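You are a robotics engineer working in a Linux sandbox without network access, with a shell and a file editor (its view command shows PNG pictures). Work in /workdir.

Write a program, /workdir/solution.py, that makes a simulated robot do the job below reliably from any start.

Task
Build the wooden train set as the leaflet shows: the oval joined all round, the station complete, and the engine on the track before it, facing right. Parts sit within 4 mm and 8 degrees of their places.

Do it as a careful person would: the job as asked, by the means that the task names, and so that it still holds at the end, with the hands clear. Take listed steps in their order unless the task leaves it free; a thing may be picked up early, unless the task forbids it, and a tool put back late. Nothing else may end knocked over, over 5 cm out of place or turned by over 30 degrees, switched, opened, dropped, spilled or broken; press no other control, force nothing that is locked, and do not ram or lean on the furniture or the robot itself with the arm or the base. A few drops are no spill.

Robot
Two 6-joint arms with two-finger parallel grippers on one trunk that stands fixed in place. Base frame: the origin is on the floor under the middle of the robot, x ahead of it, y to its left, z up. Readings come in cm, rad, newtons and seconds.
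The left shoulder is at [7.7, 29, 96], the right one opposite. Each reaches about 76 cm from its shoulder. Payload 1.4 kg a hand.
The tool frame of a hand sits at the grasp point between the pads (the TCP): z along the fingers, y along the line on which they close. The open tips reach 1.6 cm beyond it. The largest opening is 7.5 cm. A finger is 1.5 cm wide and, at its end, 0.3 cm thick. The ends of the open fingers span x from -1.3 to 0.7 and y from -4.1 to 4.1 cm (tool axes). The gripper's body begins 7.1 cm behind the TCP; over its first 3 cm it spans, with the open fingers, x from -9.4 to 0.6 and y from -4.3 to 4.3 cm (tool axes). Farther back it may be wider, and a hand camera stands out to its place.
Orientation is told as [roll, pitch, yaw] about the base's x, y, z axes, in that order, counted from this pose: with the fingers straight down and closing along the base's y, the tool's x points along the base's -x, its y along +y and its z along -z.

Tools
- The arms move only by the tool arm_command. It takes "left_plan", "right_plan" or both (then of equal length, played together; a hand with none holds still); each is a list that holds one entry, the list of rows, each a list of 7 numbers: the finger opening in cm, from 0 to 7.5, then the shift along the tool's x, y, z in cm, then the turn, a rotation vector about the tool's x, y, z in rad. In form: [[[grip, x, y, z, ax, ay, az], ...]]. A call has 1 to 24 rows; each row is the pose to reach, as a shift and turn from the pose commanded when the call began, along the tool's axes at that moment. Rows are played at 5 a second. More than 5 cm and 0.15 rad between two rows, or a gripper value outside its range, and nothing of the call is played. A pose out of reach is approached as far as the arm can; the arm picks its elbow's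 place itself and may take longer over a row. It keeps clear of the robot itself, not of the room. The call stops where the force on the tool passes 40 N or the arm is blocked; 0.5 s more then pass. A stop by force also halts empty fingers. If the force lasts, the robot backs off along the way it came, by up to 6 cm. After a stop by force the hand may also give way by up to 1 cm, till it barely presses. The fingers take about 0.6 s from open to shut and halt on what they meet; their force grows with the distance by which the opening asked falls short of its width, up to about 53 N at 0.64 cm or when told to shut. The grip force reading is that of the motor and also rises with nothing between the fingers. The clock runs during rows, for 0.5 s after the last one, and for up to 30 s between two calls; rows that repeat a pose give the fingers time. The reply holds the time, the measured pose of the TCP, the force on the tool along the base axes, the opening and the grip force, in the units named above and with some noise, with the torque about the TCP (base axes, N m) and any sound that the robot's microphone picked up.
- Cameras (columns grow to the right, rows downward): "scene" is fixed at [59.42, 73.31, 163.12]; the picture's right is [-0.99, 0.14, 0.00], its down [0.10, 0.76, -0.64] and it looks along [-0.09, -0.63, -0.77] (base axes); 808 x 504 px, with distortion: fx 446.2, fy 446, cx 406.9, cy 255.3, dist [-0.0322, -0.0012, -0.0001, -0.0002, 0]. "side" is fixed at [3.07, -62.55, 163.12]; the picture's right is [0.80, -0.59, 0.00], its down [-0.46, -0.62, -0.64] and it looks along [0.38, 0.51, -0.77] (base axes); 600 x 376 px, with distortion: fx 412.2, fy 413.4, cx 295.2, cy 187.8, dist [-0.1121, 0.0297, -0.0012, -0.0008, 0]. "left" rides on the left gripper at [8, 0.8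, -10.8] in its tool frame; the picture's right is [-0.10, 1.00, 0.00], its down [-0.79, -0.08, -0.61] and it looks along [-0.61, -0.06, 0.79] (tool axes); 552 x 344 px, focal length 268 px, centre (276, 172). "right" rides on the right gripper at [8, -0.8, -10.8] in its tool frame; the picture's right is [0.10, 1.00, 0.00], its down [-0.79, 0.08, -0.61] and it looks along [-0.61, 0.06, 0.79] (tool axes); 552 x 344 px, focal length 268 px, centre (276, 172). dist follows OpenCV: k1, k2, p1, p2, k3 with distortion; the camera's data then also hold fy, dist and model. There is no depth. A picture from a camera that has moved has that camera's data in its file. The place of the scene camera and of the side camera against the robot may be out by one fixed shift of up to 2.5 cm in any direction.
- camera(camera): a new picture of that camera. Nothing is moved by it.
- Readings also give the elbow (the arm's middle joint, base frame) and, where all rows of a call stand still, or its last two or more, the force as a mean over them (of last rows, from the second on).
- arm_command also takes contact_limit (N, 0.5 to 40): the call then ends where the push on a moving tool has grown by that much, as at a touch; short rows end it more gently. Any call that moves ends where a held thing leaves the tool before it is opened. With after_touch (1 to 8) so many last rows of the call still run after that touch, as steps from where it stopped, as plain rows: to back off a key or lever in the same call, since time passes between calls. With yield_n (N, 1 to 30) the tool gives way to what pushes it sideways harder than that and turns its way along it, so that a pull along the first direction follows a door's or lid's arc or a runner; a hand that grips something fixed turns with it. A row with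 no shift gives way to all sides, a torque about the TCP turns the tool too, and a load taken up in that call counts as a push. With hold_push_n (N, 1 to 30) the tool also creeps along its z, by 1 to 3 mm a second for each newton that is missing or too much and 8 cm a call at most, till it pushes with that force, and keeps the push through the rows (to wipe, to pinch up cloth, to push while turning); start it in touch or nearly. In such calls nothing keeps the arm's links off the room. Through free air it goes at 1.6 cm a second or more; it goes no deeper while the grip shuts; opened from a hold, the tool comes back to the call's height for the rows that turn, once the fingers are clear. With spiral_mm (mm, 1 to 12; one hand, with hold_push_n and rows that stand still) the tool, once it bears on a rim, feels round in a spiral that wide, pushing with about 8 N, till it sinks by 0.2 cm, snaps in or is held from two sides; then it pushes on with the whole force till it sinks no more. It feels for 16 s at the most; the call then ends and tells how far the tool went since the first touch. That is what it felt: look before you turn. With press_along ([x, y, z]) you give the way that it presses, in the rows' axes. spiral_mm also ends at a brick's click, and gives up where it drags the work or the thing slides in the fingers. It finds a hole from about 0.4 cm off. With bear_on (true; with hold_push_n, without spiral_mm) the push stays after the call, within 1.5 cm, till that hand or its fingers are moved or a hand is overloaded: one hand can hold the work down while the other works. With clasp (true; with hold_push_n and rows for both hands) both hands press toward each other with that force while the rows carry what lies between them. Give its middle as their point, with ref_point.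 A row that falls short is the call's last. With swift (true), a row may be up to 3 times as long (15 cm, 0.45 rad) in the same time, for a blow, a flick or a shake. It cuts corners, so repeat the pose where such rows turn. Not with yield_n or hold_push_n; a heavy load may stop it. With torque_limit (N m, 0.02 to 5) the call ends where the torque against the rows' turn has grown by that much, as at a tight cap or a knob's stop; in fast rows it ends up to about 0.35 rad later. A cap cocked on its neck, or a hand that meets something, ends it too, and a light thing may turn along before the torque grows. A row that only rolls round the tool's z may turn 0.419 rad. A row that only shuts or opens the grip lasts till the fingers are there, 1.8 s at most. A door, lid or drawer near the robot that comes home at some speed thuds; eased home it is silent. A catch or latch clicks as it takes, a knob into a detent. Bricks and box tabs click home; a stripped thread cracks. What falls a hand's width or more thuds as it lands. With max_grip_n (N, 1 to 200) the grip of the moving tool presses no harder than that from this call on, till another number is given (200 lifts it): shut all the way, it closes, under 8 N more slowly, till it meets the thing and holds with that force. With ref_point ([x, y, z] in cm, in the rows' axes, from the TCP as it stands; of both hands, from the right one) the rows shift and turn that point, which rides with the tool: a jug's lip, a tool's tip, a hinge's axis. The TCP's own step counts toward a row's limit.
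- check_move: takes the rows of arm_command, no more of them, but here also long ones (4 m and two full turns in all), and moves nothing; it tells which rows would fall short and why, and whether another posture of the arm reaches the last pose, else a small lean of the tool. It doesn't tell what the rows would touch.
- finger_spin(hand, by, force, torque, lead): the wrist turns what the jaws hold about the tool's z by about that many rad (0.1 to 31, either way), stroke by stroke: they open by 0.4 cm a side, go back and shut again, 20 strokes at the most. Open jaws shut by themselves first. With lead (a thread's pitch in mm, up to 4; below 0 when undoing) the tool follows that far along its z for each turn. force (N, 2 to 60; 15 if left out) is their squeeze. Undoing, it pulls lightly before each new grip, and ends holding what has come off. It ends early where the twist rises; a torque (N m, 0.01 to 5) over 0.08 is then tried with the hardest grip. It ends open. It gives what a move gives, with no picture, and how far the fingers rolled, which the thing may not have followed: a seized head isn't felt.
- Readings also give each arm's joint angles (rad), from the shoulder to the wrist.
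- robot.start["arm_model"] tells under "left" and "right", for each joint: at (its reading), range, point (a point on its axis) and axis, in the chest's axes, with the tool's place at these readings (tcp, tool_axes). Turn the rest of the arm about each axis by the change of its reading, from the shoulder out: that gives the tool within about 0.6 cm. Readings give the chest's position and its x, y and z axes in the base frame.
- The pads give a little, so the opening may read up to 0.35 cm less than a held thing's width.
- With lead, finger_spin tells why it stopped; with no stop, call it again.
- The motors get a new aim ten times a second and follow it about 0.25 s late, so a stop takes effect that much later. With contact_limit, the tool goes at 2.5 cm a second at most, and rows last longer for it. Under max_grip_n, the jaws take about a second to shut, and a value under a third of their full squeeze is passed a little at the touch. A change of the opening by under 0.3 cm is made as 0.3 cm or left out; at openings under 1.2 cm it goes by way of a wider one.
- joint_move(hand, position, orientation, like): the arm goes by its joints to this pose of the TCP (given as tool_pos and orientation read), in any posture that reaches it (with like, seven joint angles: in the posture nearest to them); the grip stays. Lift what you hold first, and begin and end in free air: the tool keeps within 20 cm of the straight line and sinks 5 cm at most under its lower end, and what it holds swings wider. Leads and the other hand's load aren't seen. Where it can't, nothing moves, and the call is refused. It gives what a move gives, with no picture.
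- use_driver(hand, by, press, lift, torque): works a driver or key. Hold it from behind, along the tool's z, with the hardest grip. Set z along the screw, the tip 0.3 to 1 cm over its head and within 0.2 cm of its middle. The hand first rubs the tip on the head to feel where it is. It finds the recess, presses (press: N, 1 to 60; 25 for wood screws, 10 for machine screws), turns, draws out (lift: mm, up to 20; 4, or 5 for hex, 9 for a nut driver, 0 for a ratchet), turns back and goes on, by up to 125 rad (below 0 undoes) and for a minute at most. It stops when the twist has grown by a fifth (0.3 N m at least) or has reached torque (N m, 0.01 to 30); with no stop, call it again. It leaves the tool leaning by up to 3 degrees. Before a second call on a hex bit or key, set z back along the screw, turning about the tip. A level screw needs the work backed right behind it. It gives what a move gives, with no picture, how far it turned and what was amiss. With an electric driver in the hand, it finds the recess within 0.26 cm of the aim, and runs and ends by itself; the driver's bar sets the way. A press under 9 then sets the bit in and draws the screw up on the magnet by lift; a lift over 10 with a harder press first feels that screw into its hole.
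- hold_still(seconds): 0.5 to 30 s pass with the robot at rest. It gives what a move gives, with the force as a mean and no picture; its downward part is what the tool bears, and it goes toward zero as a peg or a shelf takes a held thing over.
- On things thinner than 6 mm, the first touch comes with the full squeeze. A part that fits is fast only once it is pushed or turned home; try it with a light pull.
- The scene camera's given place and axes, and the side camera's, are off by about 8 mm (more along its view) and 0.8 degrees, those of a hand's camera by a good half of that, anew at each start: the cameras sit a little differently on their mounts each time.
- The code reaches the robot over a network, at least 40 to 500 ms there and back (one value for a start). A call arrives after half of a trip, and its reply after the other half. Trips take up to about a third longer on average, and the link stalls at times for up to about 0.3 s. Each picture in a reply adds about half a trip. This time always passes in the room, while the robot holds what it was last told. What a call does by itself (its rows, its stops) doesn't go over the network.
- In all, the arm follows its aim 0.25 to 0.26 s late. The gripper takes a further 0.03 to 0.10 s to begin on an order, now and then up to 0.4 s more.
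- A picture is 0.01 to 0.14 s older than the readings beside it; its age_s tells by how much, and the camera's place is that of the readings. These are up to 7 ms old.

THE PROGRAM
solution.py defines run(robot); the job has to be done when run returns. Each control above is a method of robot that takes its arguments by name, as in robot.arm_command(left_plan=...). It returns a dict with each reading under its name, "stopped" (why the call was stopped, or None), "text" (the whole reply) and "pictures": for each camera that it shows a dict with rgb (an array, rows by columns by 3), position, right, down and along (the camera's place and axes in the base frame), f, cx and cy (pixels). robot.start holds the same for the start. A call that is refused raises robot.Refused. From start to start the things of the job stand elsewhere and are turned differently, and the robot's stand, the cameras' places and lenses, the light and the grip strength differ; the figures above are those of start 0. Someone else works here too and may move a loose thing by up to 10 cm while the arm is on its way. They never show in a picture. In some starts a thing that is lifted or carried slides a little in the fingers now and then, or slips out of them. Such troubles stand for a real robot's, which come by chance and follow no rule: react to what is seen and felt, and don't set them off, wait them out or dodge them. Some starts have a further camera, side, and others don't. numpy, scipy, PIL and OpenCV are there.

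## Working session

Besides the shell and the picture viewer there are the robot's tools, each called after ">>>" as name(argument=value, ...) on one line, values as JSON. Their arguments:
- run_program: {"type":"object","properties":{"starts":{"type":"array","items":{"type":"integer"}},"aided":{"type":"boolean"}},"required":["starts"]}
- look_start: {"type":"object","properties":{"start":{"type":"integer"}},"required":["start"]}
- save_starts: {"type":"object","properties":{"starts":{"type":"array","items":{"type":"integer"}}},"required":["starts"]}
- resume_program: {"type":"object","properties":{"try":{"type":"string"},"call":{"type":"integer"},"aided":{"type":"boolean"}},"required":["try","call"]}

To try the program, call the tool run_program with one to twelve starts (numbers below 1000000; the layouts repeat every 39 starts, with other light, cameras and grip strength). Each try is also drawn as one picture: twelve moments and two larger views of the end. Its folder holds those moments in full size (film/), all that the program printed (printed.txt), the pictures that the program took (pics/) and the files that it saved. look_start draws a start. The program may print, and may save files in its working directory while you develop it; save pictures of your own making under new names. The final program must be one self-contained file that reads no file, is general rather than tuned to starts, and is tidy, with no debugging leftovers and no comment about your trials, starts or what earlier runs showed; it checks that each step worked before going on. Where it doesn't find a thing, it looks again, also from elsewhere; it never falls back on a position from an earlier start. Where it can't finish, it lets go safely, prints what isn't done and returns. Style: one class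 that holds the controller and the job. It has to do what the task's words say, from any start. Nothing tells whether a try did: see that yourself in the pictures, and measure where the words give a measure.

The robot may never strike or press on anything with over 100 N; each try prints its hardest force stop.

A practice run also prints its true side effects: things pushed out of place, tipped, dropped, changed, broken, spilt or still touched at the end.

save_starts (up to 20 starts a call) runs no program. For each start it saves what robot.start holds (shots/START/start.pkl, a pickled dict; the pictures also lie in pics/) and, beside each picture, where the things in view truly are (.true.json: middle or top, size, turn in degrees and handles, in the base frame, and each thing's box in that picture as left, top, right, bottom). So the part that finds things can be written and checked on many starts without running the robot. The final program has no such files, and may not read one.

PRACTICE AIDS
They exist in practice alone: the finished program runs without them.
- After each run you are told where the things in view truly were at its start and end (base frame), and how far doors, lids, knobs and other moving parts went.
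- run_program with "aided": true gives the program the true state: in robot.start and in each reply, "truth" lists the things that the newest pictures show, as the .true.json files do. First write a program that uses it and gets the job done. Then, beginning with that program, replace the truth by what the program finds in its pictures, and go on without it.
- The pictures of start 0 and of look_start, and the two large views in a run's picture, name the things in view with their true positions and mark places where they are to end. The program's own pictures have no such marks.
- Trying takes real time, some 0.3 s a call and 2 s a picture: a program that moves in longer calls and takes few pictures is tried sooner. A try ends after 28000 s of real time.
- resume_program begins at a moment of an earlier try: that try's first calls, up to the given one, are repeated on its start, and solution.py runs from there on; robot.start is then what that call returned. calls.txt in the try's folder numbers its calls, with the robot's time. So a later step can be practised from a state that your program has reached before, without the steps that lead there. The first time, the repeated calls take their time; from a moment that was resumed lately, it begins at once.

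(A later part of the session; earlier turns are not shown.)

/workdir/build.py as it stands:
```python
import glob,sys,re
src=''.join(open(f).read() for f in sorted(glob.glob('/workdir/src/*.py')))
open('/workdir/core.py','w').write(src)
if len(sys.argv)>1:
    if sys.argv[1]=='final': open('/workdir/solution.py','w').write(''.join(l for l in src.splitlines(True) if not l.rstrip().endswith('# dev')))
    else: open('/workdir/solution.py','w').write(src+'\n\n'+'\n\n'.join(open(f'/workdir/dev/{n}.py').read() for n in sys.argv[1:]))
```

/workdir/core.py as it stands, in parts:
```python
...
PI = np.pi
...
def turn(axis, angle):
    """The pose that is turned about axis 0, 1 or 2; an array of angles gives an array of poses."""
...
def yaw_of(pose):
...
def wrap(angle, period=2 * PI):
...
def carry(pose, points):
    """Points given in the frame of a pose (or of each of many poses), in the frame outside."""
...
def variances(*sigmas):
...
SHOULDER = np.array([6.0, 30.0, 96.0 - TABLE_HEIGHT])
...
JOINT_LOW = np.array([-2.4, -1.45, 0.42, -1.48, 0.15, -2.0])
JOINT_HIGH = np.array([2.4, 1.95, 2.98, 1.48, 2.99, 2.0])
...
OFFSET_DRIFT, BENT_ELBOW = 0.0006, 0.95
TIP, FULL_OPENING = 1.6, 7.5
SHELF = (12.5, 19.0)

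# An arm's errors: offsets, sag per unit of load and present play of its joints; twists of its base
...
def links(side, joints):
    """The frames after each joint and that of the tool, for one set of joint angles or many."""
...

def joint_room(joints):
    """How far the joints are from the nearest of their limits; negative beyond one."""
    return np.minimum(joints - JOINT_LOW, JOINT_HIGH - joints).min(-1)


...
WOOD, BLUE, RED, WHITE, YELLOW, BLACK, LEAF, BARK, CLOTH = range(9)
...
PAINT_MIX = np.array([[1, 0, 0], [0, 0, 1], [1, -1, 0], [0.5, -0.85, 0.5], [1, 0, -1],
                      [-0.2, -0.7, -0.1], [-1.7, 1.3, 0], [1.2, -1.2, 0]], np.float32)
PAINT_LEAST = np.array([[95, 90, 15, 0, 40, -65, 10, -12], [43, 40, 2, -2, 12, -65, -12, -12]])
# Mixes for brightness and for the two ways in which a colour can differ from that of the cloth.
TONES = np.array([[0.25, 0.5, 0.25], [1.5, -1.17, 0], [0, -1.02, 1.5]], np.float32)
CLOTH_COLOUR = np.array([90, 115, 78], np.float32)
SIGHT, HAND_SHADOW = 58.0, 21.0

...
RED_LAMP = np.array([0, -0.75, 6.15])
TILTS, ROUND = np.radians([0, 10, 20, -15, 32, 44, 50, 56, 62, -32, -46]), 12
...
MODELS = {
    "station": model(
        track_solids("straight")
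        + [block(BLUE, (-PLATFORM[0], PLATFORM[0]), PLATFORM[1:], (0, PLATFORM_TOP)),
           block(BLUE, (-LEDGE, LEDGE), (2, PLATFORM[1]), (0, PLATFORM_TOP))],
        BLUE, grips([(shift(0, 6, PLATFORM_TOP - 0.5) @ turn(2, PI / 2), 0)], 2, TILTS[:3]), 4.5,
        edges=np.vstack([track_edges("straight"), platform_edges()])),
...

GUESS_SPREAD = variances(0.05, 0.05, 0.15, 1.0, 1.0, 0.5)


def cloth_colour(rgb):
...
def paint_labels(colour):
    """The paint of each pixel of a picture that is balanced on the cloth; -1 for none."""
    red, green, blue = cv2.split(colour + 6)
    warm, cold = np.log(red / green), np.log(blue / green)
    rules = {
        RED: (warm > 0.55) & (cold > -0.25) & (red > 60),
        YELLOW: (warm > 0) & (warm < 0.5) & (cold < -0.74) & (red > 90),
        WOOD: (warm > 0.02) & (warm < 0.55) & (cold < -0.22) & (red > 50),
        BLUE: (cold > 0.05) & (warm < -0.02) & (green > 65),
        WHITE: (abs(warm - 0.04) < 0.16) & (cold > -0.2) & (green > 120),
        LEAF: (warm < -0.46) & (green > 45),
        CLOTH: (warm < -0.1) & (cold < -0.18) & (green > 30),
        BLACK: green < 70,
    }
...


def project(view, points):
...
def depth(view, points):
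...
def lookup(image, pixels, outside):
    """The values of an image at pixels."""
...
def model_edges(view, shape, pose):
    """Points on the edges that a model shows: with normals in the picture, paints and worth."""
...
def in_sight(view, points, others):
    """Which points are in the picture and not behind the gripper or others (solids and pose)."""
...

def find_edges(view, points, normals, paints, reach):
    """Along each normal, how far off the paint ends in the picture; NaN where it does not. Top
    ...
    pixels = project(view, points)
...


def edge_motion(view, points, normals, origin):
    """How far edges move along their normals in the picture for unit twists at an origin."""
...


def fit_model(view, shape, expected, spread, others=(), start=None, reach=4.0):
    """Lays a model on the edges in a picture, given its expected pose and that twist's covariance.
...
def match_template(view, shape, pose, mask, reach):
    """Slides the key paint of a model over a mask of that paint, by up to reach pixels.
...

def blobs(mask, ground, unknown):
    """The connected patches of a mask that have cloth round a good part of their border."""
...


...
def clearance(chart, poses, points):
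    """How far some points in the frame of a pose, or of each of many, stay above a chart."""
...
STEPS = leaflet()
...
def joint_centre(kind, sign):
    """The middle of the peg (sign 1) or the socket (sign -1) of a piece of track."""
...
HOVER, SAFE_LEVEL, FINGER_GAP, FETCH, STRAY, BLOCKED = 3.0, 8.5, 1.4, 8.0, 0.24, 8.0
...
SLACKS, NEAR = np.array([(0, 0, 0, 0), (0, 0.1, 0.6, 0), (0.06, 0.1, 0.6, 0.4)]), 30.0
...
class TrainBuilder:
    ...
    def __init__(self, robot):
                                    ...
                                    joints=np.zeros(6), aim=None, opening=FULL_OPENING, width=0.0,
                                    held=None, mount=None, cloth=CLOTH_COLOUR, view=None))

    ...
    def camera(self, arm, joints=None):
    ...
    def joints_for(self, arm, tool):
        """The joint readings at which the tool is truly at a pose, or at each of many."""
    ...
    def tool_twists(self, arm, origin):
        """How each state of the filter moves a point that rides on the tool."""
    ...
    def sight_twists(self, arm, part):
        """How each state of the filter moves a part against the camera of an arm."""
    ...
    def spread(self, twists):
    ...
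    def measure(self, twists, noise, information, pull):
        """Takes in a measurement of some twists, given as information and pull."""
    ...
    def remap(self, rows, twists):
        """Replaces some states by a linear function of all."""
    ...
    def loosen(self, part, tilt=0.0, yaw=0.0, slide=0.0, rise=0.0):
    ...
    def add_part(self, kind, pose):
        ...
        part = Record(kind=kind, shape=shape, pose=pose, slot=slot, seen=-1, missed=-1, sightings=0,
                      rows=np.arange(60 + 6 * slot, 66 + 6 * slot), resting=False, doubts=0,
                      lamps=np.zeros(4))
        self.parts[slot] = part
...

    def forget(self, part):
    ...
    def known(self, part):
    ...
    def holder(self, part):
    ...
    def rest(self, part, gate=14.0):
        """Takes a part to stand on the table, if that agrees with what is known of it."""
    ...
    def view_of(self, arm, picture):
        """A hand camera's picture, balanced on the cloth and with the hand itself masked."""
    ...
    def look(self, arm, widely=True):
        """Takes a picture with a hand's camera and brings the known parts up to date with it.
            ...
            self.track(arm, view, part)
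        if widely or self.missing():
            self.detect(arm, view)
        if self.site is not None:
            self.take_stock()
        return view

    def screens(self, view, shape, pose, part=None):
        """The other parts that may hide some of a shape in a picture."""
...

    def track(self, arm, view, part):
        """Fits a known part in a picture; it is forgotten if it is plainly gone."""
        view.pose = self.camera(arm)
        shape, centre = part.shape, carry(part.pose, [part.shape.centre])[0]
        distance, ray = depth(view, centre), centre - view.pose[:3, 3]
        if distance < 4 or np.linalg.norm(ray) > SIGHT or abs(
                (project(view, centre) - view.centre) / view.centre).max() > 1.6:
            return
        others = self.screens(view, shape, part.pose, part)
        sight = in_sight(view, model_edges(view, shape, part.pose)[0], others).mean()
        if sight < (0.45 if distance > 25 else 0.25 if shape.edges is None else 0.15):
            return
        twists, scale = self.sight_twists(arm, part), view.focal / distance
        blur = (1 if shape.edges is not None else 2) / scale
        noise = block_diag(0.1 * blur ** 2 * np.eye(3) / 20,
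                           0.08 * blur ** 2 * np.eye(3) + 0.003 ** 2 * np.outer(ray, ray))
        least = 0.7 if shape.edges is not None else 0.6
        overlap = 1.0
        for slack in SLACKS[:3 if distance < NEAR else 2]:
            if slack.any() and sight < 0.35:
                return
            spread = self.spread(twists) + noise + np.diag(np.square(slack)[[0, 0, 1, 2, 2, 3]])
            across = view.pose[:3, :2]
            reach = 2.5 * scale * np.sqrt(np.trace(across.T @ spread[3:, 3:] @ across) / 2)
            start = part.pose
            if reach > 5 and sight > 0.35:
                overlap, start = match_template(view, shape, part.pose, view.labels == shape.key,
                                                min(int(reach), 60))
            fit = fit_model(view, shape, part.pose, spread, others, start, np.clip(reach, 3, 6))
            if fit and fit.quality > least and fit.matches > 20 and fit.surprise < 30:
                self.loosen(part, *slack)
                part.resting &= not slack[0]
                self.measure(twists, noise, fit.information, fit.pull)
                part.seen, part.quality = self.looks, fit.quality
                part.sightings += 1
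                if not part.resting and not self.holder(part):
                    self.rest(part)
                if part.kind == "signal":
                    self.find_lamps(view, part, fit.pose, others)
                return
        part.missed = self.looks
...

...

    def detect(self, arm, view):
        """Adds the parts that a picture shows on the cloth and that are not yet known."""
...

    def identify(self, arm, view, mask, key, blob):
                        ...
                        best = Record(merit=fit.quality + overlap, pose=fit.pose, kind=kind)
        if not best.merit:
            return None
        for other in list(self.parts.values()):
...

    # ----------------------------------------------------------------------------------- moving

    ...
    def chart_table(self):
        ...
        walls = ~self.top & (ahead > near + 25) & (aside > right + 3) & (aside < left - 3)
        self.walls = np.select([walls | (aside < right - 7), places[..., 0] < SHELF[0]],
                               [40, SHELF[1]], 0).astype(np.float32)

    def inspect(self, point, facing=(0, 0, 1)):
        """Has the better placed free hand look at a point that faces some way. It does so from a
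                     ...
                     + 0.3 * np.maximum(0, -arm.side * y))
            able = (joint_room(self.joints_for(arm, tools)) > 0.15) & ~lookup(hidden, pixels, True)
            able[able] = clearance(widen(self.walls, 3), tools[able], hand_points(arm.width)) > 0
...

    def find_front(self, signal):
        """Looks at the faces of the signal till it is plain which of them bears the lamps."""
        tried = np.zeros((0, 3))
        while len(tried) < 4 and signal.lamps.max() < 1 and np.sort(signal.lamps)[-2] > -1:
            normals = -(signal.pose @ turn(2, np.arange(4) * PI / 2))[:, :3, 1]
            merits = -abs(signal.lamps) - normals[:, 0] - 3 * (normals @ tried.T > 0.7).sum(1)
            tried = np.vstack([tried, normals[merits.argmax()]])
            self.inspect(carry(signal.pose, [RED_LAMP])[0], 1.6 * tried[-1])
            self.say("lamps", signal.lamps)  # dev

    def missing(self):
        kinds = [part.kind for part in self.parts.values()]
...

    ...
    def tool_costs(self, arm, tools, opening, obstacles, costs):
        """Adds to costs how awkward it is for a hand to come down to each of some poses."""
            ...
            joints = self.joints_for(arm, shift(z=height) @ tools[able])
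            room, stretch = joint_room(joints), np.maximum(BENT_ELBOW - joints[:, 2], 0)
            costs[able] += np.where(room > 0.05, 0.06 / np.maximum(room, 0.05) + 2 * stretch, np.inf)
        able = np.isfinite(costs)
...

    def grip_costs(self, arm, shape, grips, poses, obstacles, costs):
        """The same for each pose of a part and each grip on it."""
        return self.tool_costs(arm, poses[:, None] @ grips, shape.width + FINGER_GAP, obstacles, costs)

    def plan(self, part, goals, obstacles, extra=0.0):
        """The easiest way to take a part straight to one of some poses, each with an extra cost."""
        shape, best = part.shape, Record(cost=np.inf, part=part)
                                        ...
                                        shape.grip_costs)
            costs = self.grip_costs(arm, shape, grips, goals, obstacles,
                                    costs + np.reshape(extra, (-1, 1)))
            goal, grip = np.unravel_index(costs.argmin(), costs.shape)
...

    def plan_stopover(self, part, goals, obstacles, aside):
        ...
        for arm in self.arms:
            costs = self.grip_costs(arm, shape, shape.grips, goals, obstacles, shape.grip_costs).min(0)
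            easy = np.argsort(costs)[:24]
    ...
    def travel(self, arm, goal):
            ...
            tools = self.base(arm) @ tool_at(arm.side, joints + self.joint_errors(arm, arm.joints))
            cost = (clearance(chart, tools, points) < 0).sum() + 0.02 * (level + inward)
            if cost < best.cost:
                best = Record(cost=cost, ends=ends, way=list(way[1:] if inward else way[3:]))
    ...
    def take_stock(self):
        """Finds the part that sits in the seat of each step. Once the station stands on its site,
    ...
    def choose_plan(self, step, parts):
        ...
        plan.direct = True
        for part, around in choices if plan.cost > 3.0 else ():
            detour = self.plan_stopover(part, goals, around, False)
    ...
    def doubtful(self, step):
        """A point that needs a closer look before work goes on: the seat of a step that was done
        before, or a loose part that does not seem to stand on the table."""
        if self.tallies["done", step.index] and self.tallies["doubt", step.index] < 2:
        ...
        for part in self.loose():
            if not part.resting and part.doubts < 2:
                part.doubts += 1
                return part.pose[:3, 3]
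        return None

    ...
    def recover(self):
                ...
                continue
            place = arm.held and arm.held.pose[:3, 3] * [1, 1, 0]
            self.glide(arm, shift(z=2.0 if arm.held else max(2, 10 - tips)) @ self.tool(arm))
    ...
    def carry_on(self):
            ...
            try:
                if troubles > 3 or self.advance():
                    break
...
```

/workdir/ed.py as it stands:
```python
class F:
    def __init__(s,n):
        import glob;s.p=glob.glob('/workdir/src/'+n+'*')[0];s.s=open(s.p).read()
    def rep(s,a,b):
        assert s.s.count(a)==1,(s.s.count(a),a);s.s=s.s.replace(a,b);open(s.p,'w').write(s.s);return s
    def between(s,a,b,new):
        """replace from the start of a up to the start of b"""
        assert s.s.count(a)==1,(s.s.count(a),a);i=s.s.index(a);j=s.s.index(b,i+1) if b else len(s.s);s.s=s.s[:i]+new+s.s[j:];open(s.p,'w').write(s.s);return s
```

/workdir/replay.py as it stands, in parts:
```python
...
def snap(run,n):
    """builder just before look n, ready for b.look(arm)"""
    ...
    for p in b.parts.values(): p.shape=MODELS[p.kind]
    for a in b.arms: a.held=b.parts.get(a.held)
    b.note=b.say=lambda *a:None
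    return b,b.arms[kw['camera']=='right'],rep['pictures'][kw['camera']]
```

View /workdir/v/b.png

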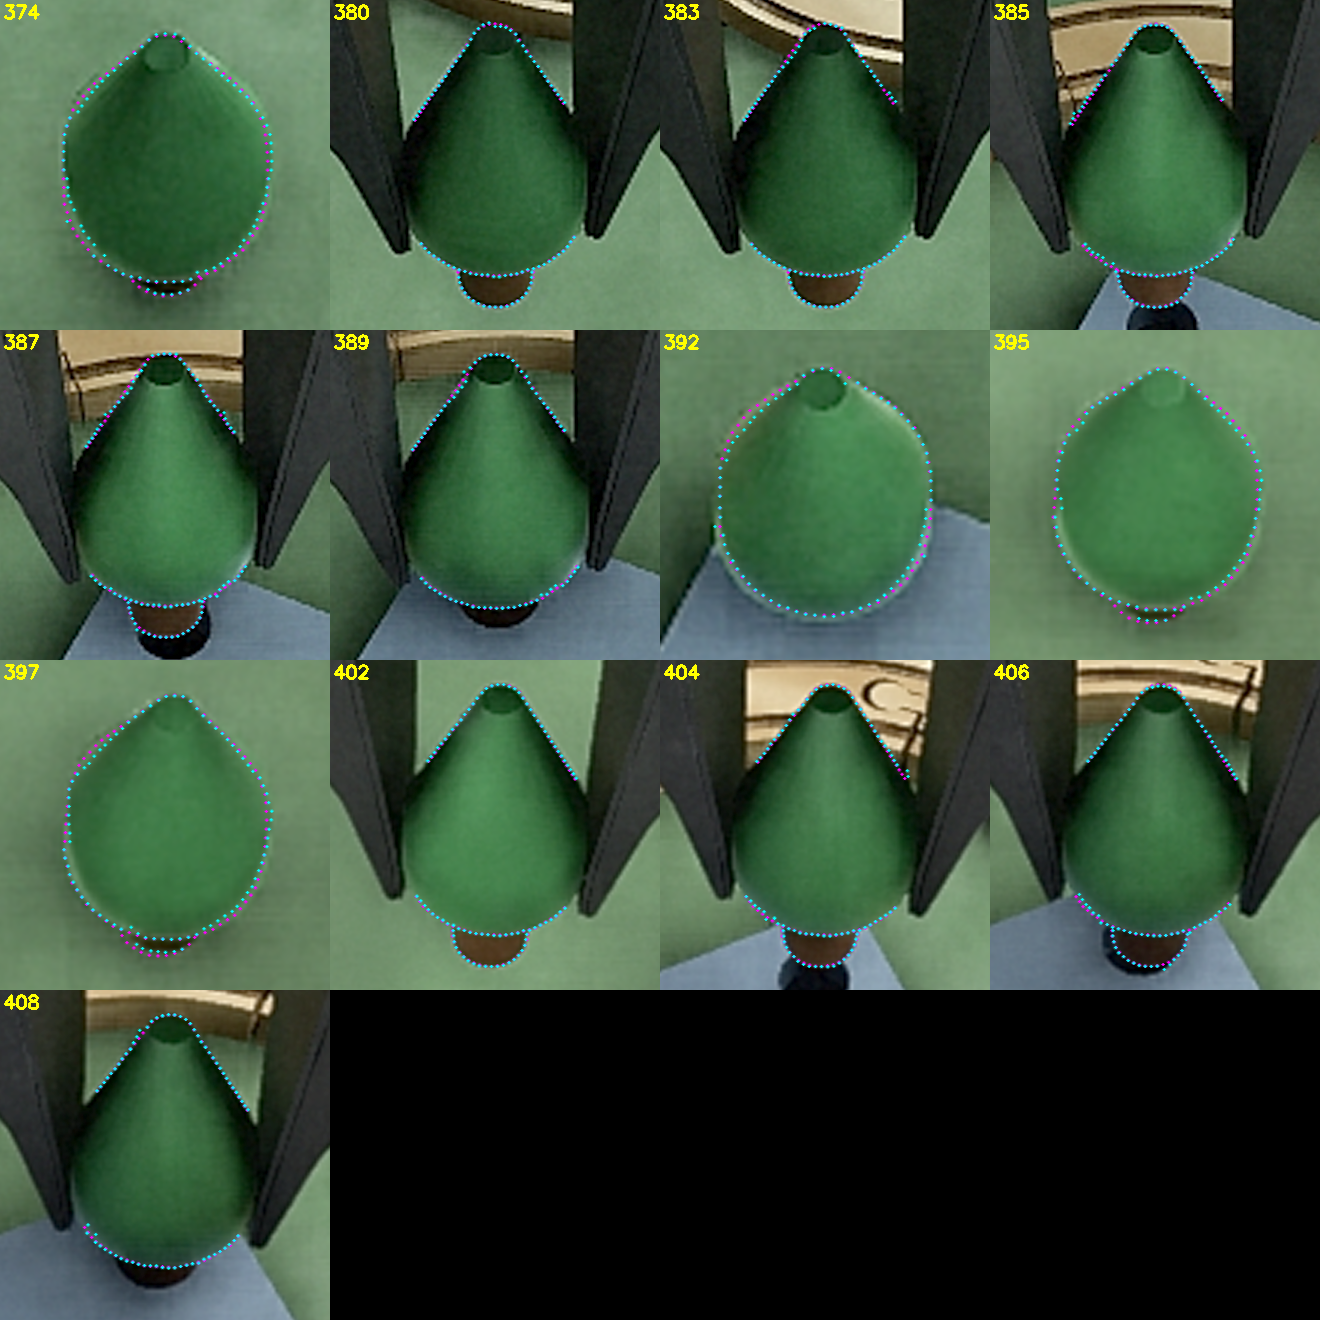

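View /workdir/v/a.png

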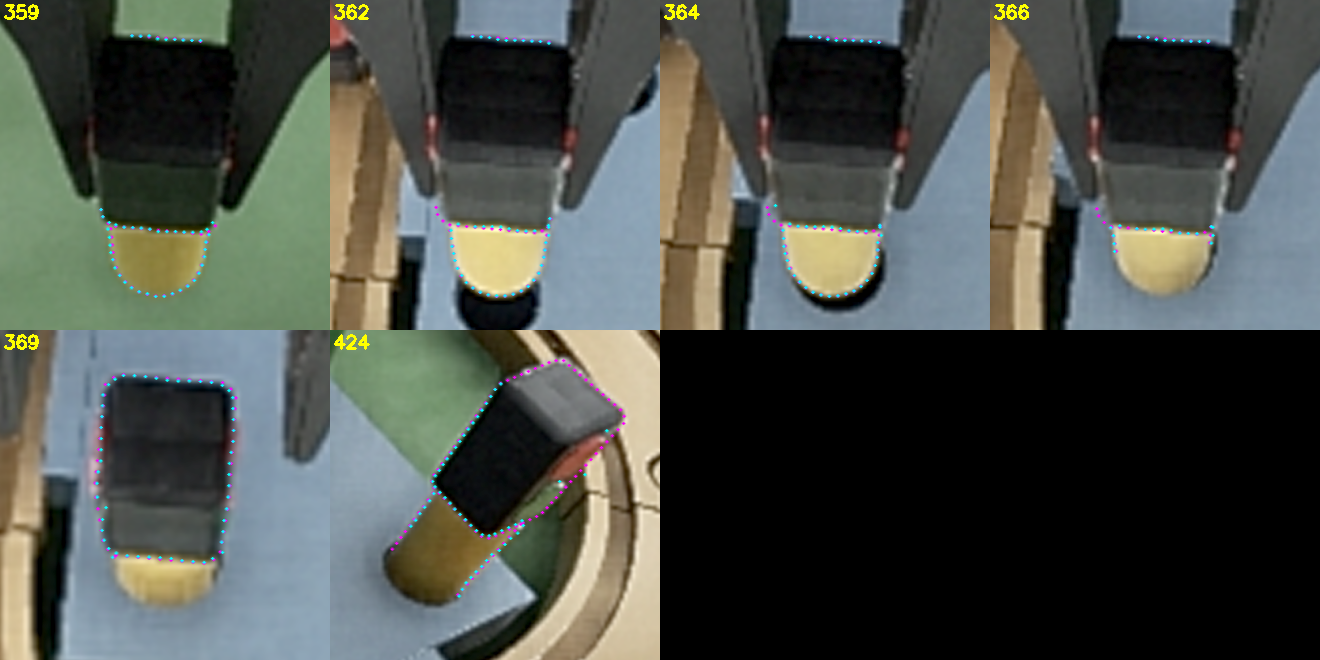

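```bash
cd /workdir && cat > p1.py <<'E'
from ed import F
f=F('20')
f.rep("SHELF = (12.5, 19.0)\n","""
# The robot keeps its hands off its trunk, a box with this corner, and off a ball at each shoulder.
# For that a hand counts as some balls: x, y, z and radius.
TRUNK, SHOULDER_RADIUS = np.array([14.5, 41.5, 11.4]), 4.0
HAND_BALLS = np.array([(x, side * y, z, radius) for side in (-1, 1) for x, y, z, radius in (
    (-8.8, 4.6, -8.1, 3.5), (8.7, 0.6, -12.9, 2.8), (-2.2, 3.0, -5.8, 5.7), (-0.5, 3.7, -0.8, 3.3))])
""")
f.between("def joint_room(",None,'''def body_room(side, joints):
    """How far a hand is from the robot's own body."""
    frames = links(side, joints)
    centres = carry(frames[6], HAND_BALLS[:, :3])
    trunk = np.linalg.norm(np.maximum(np.where([0, 1, 0], abs(centres), centres) - TRUNK, 0), axis=-1)
    shoulder = np.linalg.norm(centres - frames[1][..., None, :3, 3], axis=-1) - SHOULDER_RADIUS
    return (np.minimum(trunk, shoulder) - HAND_BALLS[:, 3]).min(-1)


def joint_room(side, joints):
    """About how far the joints can turn before a limit or the robot's body stops them."""
    limits = np.minimum(joints - JOINT_LOW, JOINT_HIGH - joints).min(-1)
    return np.minimum(limits, body_room(side, joints) / 16)


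''')
f=F('30')
f.rep("40, -65, 10, -12], [43, 40, 2, -2, 12, -65, -12, -12]]","40, -125, 10, -12], [43, 40, 2, -2, 12, -125, -12, -12]]")
f.rep("2, TILTS[:3]), 4.5,","2, TILTS[:3]), 4.35,")
f=F('40')
f.rep("RED: (warm > 0.55) & (cold > -0.25) & (red > 60),","RED: ((warm > 0.55) & (cold > -0.25) | (warm > 0.9)) & (red > 60),")
f.between("def find_edges(","def edge_motion(",'''def best_peaks(slope, offsets, allowed, reach):
    """In each row of slopes, the offset of the allowed peak that is both high and near, or NaN."""
    before, here, after = slope[:, :-2], slope[:, 1:-1], slope[:, 2:]
    peaks = (here >= before) & (here > after) & (here > 4.5) & (abs(offsets) <= reach) & allowed
    merit = np.where(peaks, np.sqrt(abs(here)) * np.exp(-0.7 * (offsets / reach) ** 2), 0)
    best = np.arange(len(slope)), merit.argmax(1)
    bend = np.minimum(before[best] - 2 * here[best] + after[best], -1e-6)
    fine = offsets[best[1]] + 0.25 * (before[best] - after[best]) / bend
    return np.where(merit[best] > 0, fine, np.nan)


def find_edges(view, points, normals, paints, reach):
    """Along each normal, how far off the paint ends in the picture; NaN where it does not.

    Top faces and black end where their mix falls, other paints at any change of colour. Shaded
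    wood may be no brighter than the cloth; it then ends where its hue does."""
    pixels = project(view, points)
    least = PAINT_LEAST[(depth(view, points) < HAND_SHADOW).astype(int), paints]
    steps = np.arange(-np.ceil(reach) - 3, np.ceil(reach) + 3.1, 0.5)
    grid = (pixels[:, None] + steps[:, None] * normals[:, None]).astype(np.float32)
    aside = (0.8 * normals[:, None, ::-1] * [1, -1]).astype(np.float32)
    colours = sum(cv2.remap(view.colour, grid + k * aside, None, cv2.INTER_LINEAR,
                            borderMode=cv2.BORDER_REPLICATE) for k in (-1, 0, 1)) / 3
    level = np.einsum("nsc,nc->ns", colours, PAINT_MIX[paints])
    falls = (colours[:, 2:-4] - colours[:, 4:-2]) @ TONES.T
    slope = np.where(np.isin(paints, (WOOD, BLUE, BLACK))[:, None],
                     level[:, 2:-4] - level[:, 4:-2], np.linalg.norm(falls, axis=2))
    painted = level[:, 1:-7] > least[:, None]
    found = best_peaks(slope, steps[4:-4], painted, reach)
    shaded = painted & (level[:, 1:-7] < SHADED_WOOD) & (paints == WOOD)[:, None]
    return np.where(np.isnan(found), best_peaks(falls[..., 1], steps[4:-4], shaded, reach), found)


''')
F('30').rep("SIGHT, HAND_SHADOW = 58.0, 21.0","SIGHT, HAND_SHADOW, SHADED_WOOD = 58.0, 21.0, 125")
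f=F('50')
f.rep("held=None, mount=None, cloth=CLOTH_COLOUR, view=None))","held=None, mount=None, cloth=CLOTH_COLOUR, view=None,\n                                    snags=[]))")
f.rep("""doubts=0,
                      lamps=np.zeros(4))""","""doubts=0,
                      lamps=0.0)""")
f.rep("""        if widely or self.missing():
            self.detect(arm, view)
        if self.site is not None:
            self.take_stock()
""","""        if self.site is not None and not arm.held:
            self.find_seated(arm, view)
        if widely or self.missing():
            self.detect(arm, view)
        if self.site is not None:
            self.take_stock()
""")
f.between("    def track(self","    def detect(self",'''    def track(self, arm, view, part):
        """Fits a known part in a picture; it is forgotten if it is plainly gone."""
        view.pose = self.camera(arm)
        shape, held = part.shape, self.holder(part)
        centre = carry(part.pose, [shape.centre])[0]
        distance, ray = depth(view, centre), centre - view.pose[:3, 3]
        steepness = 1 if shape.edges is None or held else -ray[2] / np.linalg.norm(ray)
        if (distance < 4 or np.linalg.norm(ray) > SIGHT or steepness < min(0.3, distance / 70)
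                or abs(project(view, centre) / view.centre - 1).max() > 1.6):
            return
        others = self.screens(view, shape, part.pose, part)
        sight = in_sight(view, model_edges(view, shape, part.pose)[0], others).mean()
        if sight < (0.45 if distance > 25 else 0.25 if shape.edges is None else 0.15):
            return
        seated = any(part is other for other in self.occupants)
        slacks = SLACKS[:1 if sight < 0.35 else 3 if distance < NEAR and steepness > 0.45 else 2]
        if len(slacks) == 3 and not (part.resting or held or seated):
            self.loosen(part, 0.03, 0, 0, 0.1)
        twists, scale = self.sight_twists(arm, part), view.focal / distance
        blur = (1 if shape.edges is not None else 2) / scale
        noise = block_diag(0.1 * blur ** 2 * np.eye(3) / 20,
                           0.08 * blur ** 2 * np.eye(3) + 0.003 ** 2 * np.outer(ray, ray))
        least = 0.5 if held else 0.6 if shape.edges is None else 0.7
        fit, overlap = refit(view, shape, part.pose, self.spread(twists) + noise, others, slacks, least)
        if fit:
            self.loosen(part, *fit.slack)
            part.resting &= not fit.slack[0]
            self.measure(twists, noise, fit.information, fit.pull)
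            part.seen, part.quality = self.looks, fit.quality
            part.sightings += 1
            if not part.resting and not held:
                self.rest(part)
            if part.kind == "signal" and not held:
                self.find_lamps(view, part, fit.pose, others)
        else:
            part.missed = self.looks
            if sight > 0.6 and steepness > 0.3 and overlap < (0.08 if seated else 0.35) and not held:
                self.forget(part)

    def find_lamps(self, view, signal, pose, others):
        """Weighs up which two faces of the signal bear the lamps, and turns its model to suit."""
        faces = pose @ turn(2, np.arange(4) * PI / 2)
        lamps = carry(faces, [RED_LAMP])[:, 0]
        toward = view.pose[:3, 3] - lamps
        distances = np.linalg.norm(toward, axis=1)
        facing = -(faces[:, :3, 1] * toward).sum(1) / distances
        red = lookup(view.colour @ PAINT_MIX[RED], project(view, lamps), 0) > 35
        clear = in_sight(view, lamps, others) & (facing > 0.3)
        signal.lamps += (clear * np.where(red, 2, -1) * facing * 20 / distances) @ [1, -1, 1, -1]
        if signal.lamps < 0:
            signal.pose = signal.pose @ turn(2, -np.copysign(PI / 2, signal.pose[0, 0]))
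            signal.lamps *= -1

    def find_seated(self, arm, view):
        """Looks in the seats of finished steps for parts that have been lost from sight."""
        for step, part in zip(STEPS, self.occupants):
            pose = self.site @ step.pose
            if (self.tallies["done", step.index] and (not part or part.missed == self.looks)
                    and 4 < depth(view, pose[:3, 3]) < NEAR + 10):
                others = [screen for screen in self.screens(view, step.shape, pose)
                          if screen[0] is not step.shape.solids
                          or np.linalg.norm(screen[1][:3, 3] - pose[:3, 3]) > 3.5]
                fit = refit(view, step.shape, pose, SEAT_SPREAD, others, SLACKS[:1], 0.75)[0]
                if fit and fit.sight > 0.5:
                    self.enrol(arm, view, step.kind, fit.pose)

''')
f.between("""        if not best.merit:
            return None""","    # ----------------------------------------------------------------------------------- moving",'''        return self.enrol(arm, view, best.kind, best.pose) if best.merit else None

    def enrol(self, arm, view, kind, pose):
        """Takes in a part that a picture shows, in place of older notions of what is there."""
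        for other in list(self.parts.values()):
            if np.linalg.norm(other.pose[:3, 3] - pose[:3, 3]) < 3.5:
                kinds, same = (kind, other.kind), other.shape.key == MODELS[kind].key
                if (kinds == ("straight", "station") or same and self.holder(other)
                        or kind == other.kind and other.seen == self.looks
                        and np.linalg.norm(other.pose[:3, 3] - pose[:3, 3]) < 1.2):
                    return None
                if kinds == ("station", "straight") or same and other.seen < self.looks:
                    self.forget(other)
        part, (x, y) = self.add_part(kind, pose), pose[:2, 3]
        if part.shape.folds == ROUND:
            part.pose = pose @ turn(2, np.arctan2(y - np.sign(y) * SHOULDER[1], x - SHOULDER[0])
                                    - yaw_of(pose))
        elif kind == "signal":
            part.pose = pose @ turn(2, wrap(yaw_of(pose), PI / 2) - PI / 2 - yaw_of(pose))
        self.remap(part.rows, self.tool_twists(arm, pose[:3, 3]))
        self.loosen(part, 0.05, 0.1, 0.5, 0.5)
        if depth(view, pose[:3, 3]) > NEAR:
            self.rest(part, np.inf)
        self.track(arm, view, part)
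        if part.seen < self.looks:
            self.forget(part)
            return None
        return part

''')
f.rep("""        self.walls = np.select([walls | (aside < right - 7), places[..., 0] < SHELF[0]],
                               [40, SHELF[1]], 0).astype(np.float32)""","""        self.walls = np.float32(40) * (walls | (aside < right - 7))""")
f=F('40')
f.rep("GUESS_SPREAD = variances(0.05, 0.05, 0.15, 1.0, 1.0, 0.5)\n","GUESS_SPREAD = variances(0.05, 0.05, 0.15, 1.0, 1.0, 0.5)\nSEAT_SPREAD = variances(0.02, 0.02, 0.04, 0.25, 0.25, 0.1)\n")
f.rep("def blobs(mask",'''def refit(view, shape, expected, spread, others, slacks, least):
    """Fits a model at its expected pose, and with more and more slack till it fits well.

    Gives the best fit that has the least quality, or None, and how well its paint overlapped."""
    best, overlap, across = None, 1.0, view.pose[:3, :2]
    scale = view.focal / depth(view, carry(expected, [shape.centre])[0])
    for slack in slacks:
        wider = spread + np.diag(np.square(slack)[[0, 0, 1, 2, 2, 3]])
        reach = 2.5 * scale * np.sqrt(np.trace(across.T @ wider[3:, 3:] @ across) / 2)
        for searching in (False, True)[:1 + (reach > 5 and len(slacks) > 1)]:
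            start = expected
            if searching:
                overlap, start = match_template(view, shape, expected, view.labels == shape.key,
                                                min(int(reach), 60))
            fit = fit_model(view, shape, expected, wider, others, start, np.clip(reach, 3, 6))
            if fit and fit.quality > least and fit.matches > 20 and fit.surprise < 30:
                best, fit.slack, least = fit, slack, fit.quality + 0.12
                if fit.quality > 0.78:
                    return best, overlap
    return best, overlap


def blobs(mask''')
f=F('60')
f.rep("(joint_room(self.joints_for(arm, tools)) > 0.15)","(joint_room(arm.side, self.joints_for(arm, tools)) > 0.15)")
f.between("    def find_front(","    def missing(",'''    def find_front(self, signal):
        """Looks at the signal from the side till it is plain which faces bear the lamps."""
        for face in range(4):
            if signal.lamps < 0.6 and self.known(signal):
                normal = -(signal.pose @ turn(2, face * PI / 2))[:3, 1]
                self.inspect(carry(signal.pose, [RED_LAMP])[0], 1.6 * normal)
                self.say("lamps", signal.lamps)  # dev

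''')
f.rep("""            room, stretch = joint_room(joints), np.maximum(BENT_ELBOW - joints[:, 2], 0)
""","""            room, stretch = joint_room(arm.side, joints), np.maximum(BENT_ELBOW - joints[:, 2], 0)
            costs[able] += 0.8 * sum(abs(joints - snag).max(1) < 0.25 for snag in arm.snags)
""")
f.rep('''    def grip_costs(self, arm, shape, grips, poses, obstacles, costs):
        """The same for each pose of a part and each grip on it."""
        return self.tool_costs(arm, poses[:, None] @ grips, shape.width + FINGER_GAP, obstacles, costs)

    def plan(self, part, goals, obstacles, extra=0.0):''','''    def grip_costs(self, arm, shape, grips, poses, obstacles, costs, seating=False):
        """The same for each pose of a part and each grip on it. For seating a part, the camera
        should look well down on it."""
        tools = poses[:, None] @ grips
        costs = costs + seating * 8 * np.maximum(np.arccos(-tools[..., 2, 2].clip(-1, 1)) - 0.4, 0)
        return self.tool_costs(arm, tools, shape.width + FINGER_GAP, obstacles, costs)

    def plan(self, part, goals, obstacles, extra=None):''')
f.rep('''        """The easiest way to take a part straight to one of some poses, each with an extra cost."""''','''        """The easiest way to take a part straight to its seat or, given an extra cost for each,
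        to one of some spots."""''')
f.rep("""            costs = self.grip_costs(arm, shape, grips, goals, obstacles,
                                    costs + np.reshape(extra, (-1, 1)))""","""            costs = costs if extra is None else costs + extra[:, None]
            costs = self.grip_costs(arm, shape, grips, goals, obstacles, costs,
                                    extra is None and not arm.held)""")
f.rep("costs = self.grip_costs(arm, shape, shape.grips, goals, obstacles, shape.grip_costs).min(0)","costs = self.grip_costs(arm, shape, shape.grips, goals, obstacles, shape.grip_costs,\n                                    True).min(0)")
f.rep("""            cost = (clearance(chart, tools, points) < 0).sum() + 0.02 * (level + inward)
""","""            hits = (clearance(chart, tools, points) < 0) | (body_room(arm.side, joints) < 0.6)
            cost = hits.sum() + 0.02 * (level + inward)
""")
f.rep("if plan.cost > 3.0 else ()","if plan.cost > 2.5 else ()")
f.rep("""            if not part.resting and part.doubts < 2:
                part.doubts += 1
                return part.pose[:3, 3]
""","""            if (part.sightings < 2 or not part.resting) and part.doubts < 2:
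                part.doubts += 1
                return part.pose[:3, 3]
            if part.sightings < 2:
                self.forget(part)
""")
f.rep("before, or a loose part that does not seem to stand on the table.","before, or a loose part that was seen just once or does not seem to stand on the table.")
f.rep("""            place = arm.held and""","""            arm.snags.append(arm.joints)
            place = arm.held and""")
f.rep("if troubles > 3 or","if troubles > 5 or")
E
python3 p1.py && python3 build.py rec log main && sed -i 's/b.note=b.say=lambda \*a:None\n    return b,b.arms/X/' replay.py && python3 - <<'E'
s=open('/workdir/replay.py').read()
s=s.replace("    for a in b.arms: a.held=b.parts.get(a.held)\n","    for a in b.arms: a.held=b.parts.get(a.held)\n    for p in b.parts.values(): p.lamps=float(np.max(p.lamps))\n    if b.site is not None:\n        b.take_stock()\n        for i in range(max([0]+[k+1 for k,p in enumerate(b.occupants) if p])): b.tallies['done',i]=1\n")
open('/workdir/replay.py','w').write(s)
E
cat > t24.py <<'E'
from replay import *
import time
for run,ns in (('022_start3',(137,139,149,157)),('022_start2',(88,340,380,383,424,426,431,433)),('022_start9',(265,267,269,271,274,277,280,283,285)),('022_start0',(208,219,222,224))):
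    for n in ns:
        b,arm,pic=snap(run,n);before={k:p for k,p in b.parts.items()};t=time.time();b.look(arm)
        print(run[-1],n,'%.2fs'%(time.time()-t),' '.join('%s%s:%s'%(p.kind[:3],'*' if arm.held is p else '+' if before.get(k) is not p else '','%.2f'%p.quality if p.seen==b.looks else 'MISS') for k,p in b.parts.items() if b.looks in(p.seen,p.missed)),'GONE',[p.kind for k,p in before.items() if b.parts.get(k) is not p])
E
python3 t24.py
```

```text
3 137 0.13s cur:0.99 cur:1.00 cur*:0.88 cur:0.98 GONE []
3 139 0.17s cur*:0.91 cur:0.99 sta:1.00 cur:0.97 GONE []
3 149 0.11s cur*:0.79 cur:1.00 sta:1.00 cur:1.00 GONE []
3 157 0.10s cur*:0.83 cur:1.00 sta:1.00 cur:1.00 GONE []
2 88 0.10s cur:0.96 cur*:0.82 tre:0.79 pos:0.99 GONE []
2 340 0.10s pos:0.92 sig:1.00 GONE []
2 380 0.12s cur:0.96 tre*:0.96 cur:0.99 GONE []
2 383 0.32s cur:0.97 tre*:0.86 cur:0.96 GONE []
2 424 0.68s cur:0.88 cur:0.99 eng:0.75 tre:0.80 sta:0.89 cur:0.90 cur:0.82 cur:0.96 cur:0.98 str:0.90 cur:0.98 sig:0.72 tre:0.90 pos*:0.94 GONE []
2 426 0.37s cur:0.92 cur:0.98 eng:0.80 tre:0.82 sta:0.84 cur:0.95 cur:0.71 cur:0.94 cur:0.98 cur:0.94 tre:0.95 pos*:1.00 GONE []
2 431 0.53s cur:0.94 eng:0.82 tre:0.75 sta:0.84 cur:0.88 cur:0.83 cur:0.97 cur:0.98 str:0.95 cur:0.95 tre:0.97 pos:1.00 GONE []
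2 433 1.92s cur:0.90 eng:0.84 sta:MISS cur:0.99 cur:0.89 cur:0.96 cur:0.84 cur:1.00 tre:0.75 pos:0.98 sig+:0.94 GONE []
9 265 0.15s sta:0.98 cur:0.92 pos:0.98 cur*:0.73 tre:0.94 GONE []
9 267 0.10s cur:0.98 pos:1.00 cur*:0.89 tre:0.91 GONE []
9 269 0.09s pos:1.00 cur*:0.85 tre:0.87 GONE []
9 271 0.07s pos:1.00 cur*:0.81 tre:0.95 GONE []
9 274 0.16s sta:0.98 cur:0.96 pos:0.74 cur:0.88 tre:0.96 GONE []
9 277 0.69s cur:0.97 str:MISS cur+:0.95 GONE []
9 280 0.45s sta:0.89 pos:0.96 cur:0.95 cur:0.97 cur:0.91 cur+:0.97 str+:0.94 GONE ['straight']
9 283 0.18s cur:1.00 cur:0.81 pos:1.00 cur:0.98 str:0.94 cur+:0.84 GONE []
9 285 0.13s cur:0.99 cur:0.82 pos:0.98 cur:0.98 str:0.93 GONE []
0 208 0.07s roo:1.00 str*:0.90 GONE []
0 219 0.10s sta:0.99 roo:1.00 eng:0.95 str:0.94 GONE []
0 222 0.16s cur:0.98 cur:1.00 roo:1.00 eng:0.94 cur:0.97 GONE []
0 224 0.48s cur:0.99 sta:0.98 cur:0.92 str:0.98 cur:1.00 GONE []
```

```bash
cd /workdir && cat > t25.py <<'E'
from replay import *
import core
np.set_printoptions(precision=2,suppress=True,linewidth=170)
R=[]
for run in ('022_start3','022_start2','022_start1'):
    for f in sorted(glob.glob('runs/'+run+'/K*.pkl'))[10:130:2]:
        n=int(f[-8:-4]);b,arm,pic=snap(run,n);p=arm.held
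        if not p or p.kind!='curve': continue
        v=b.view_of(arm,pic);o=b.screens(v,p.shape,p.pose,p);F=[]
        for sw in (0,125):
            core.SHADED_WOOD=sw;F.append(fit_model(v,p.shape,p.pose,variances([.02]*3,[.1]*3),o,None,4))
        e=[(np.linalg.inv(F[0].pose@joint_centre('curve',s))@F[1].pose@joint_centre('curve',s))[:3,3]*10 for s in (-1,1)]
        R.append([F[0].quality,F[1].quality,*e[0],*e[1]])
R=np.array(R);print(len(R));print(np.percentile(R,(5,50,95),axis=0))
E
python3 t25.py; python3 lc.py 022_start2 station 433 431
```

```text
66
[[ 0.68  0.81 -0.09 -0.09 -0.02 -0.14 -0.03 -0.44]
 [ 0.91  0.92 -0.   -0.    0.   -0.   -0.   -0.  ]
 [ 0.97  0.97  0.01  0.02  0.13  0.01  0.03  0.01]]
433 (np.float64(0.6), 0.59, [0.3, -0.8, 0.0])
431 (np.float64(0.85), 0.58, [-0.1, -0.1, 0.7])
```

View /workdir/v/a.png

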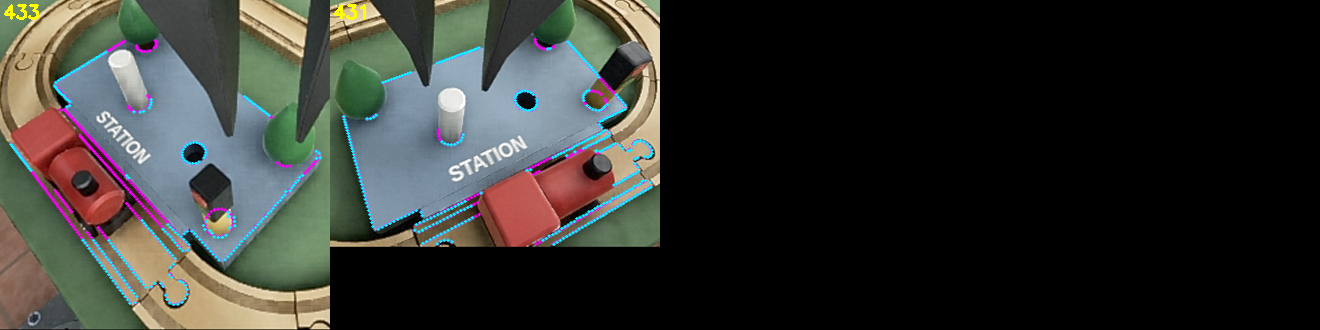

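```bash
cd /workdir && python3 - <<'E'
from ed import F
F('50').rep("least = 0.5 if held else 0.6","least = 0.5 if held or part.kind == \"station\" else 0.6")
E
cat > lg.sh <<'E'
#!/bin/bash
# lg.sh run [tail n]
grep -v -E "hover|settle|grip |lifted|home|after|  \[.*down" runs/$1*/log.txt | tail -${2:-14} | cut -c1-${3:-130}
E
chmod +x lg.sh; python3 build.py rec log main; rm -rf runs/00* runs/01[0-5]*
```

```text
(no output)
```

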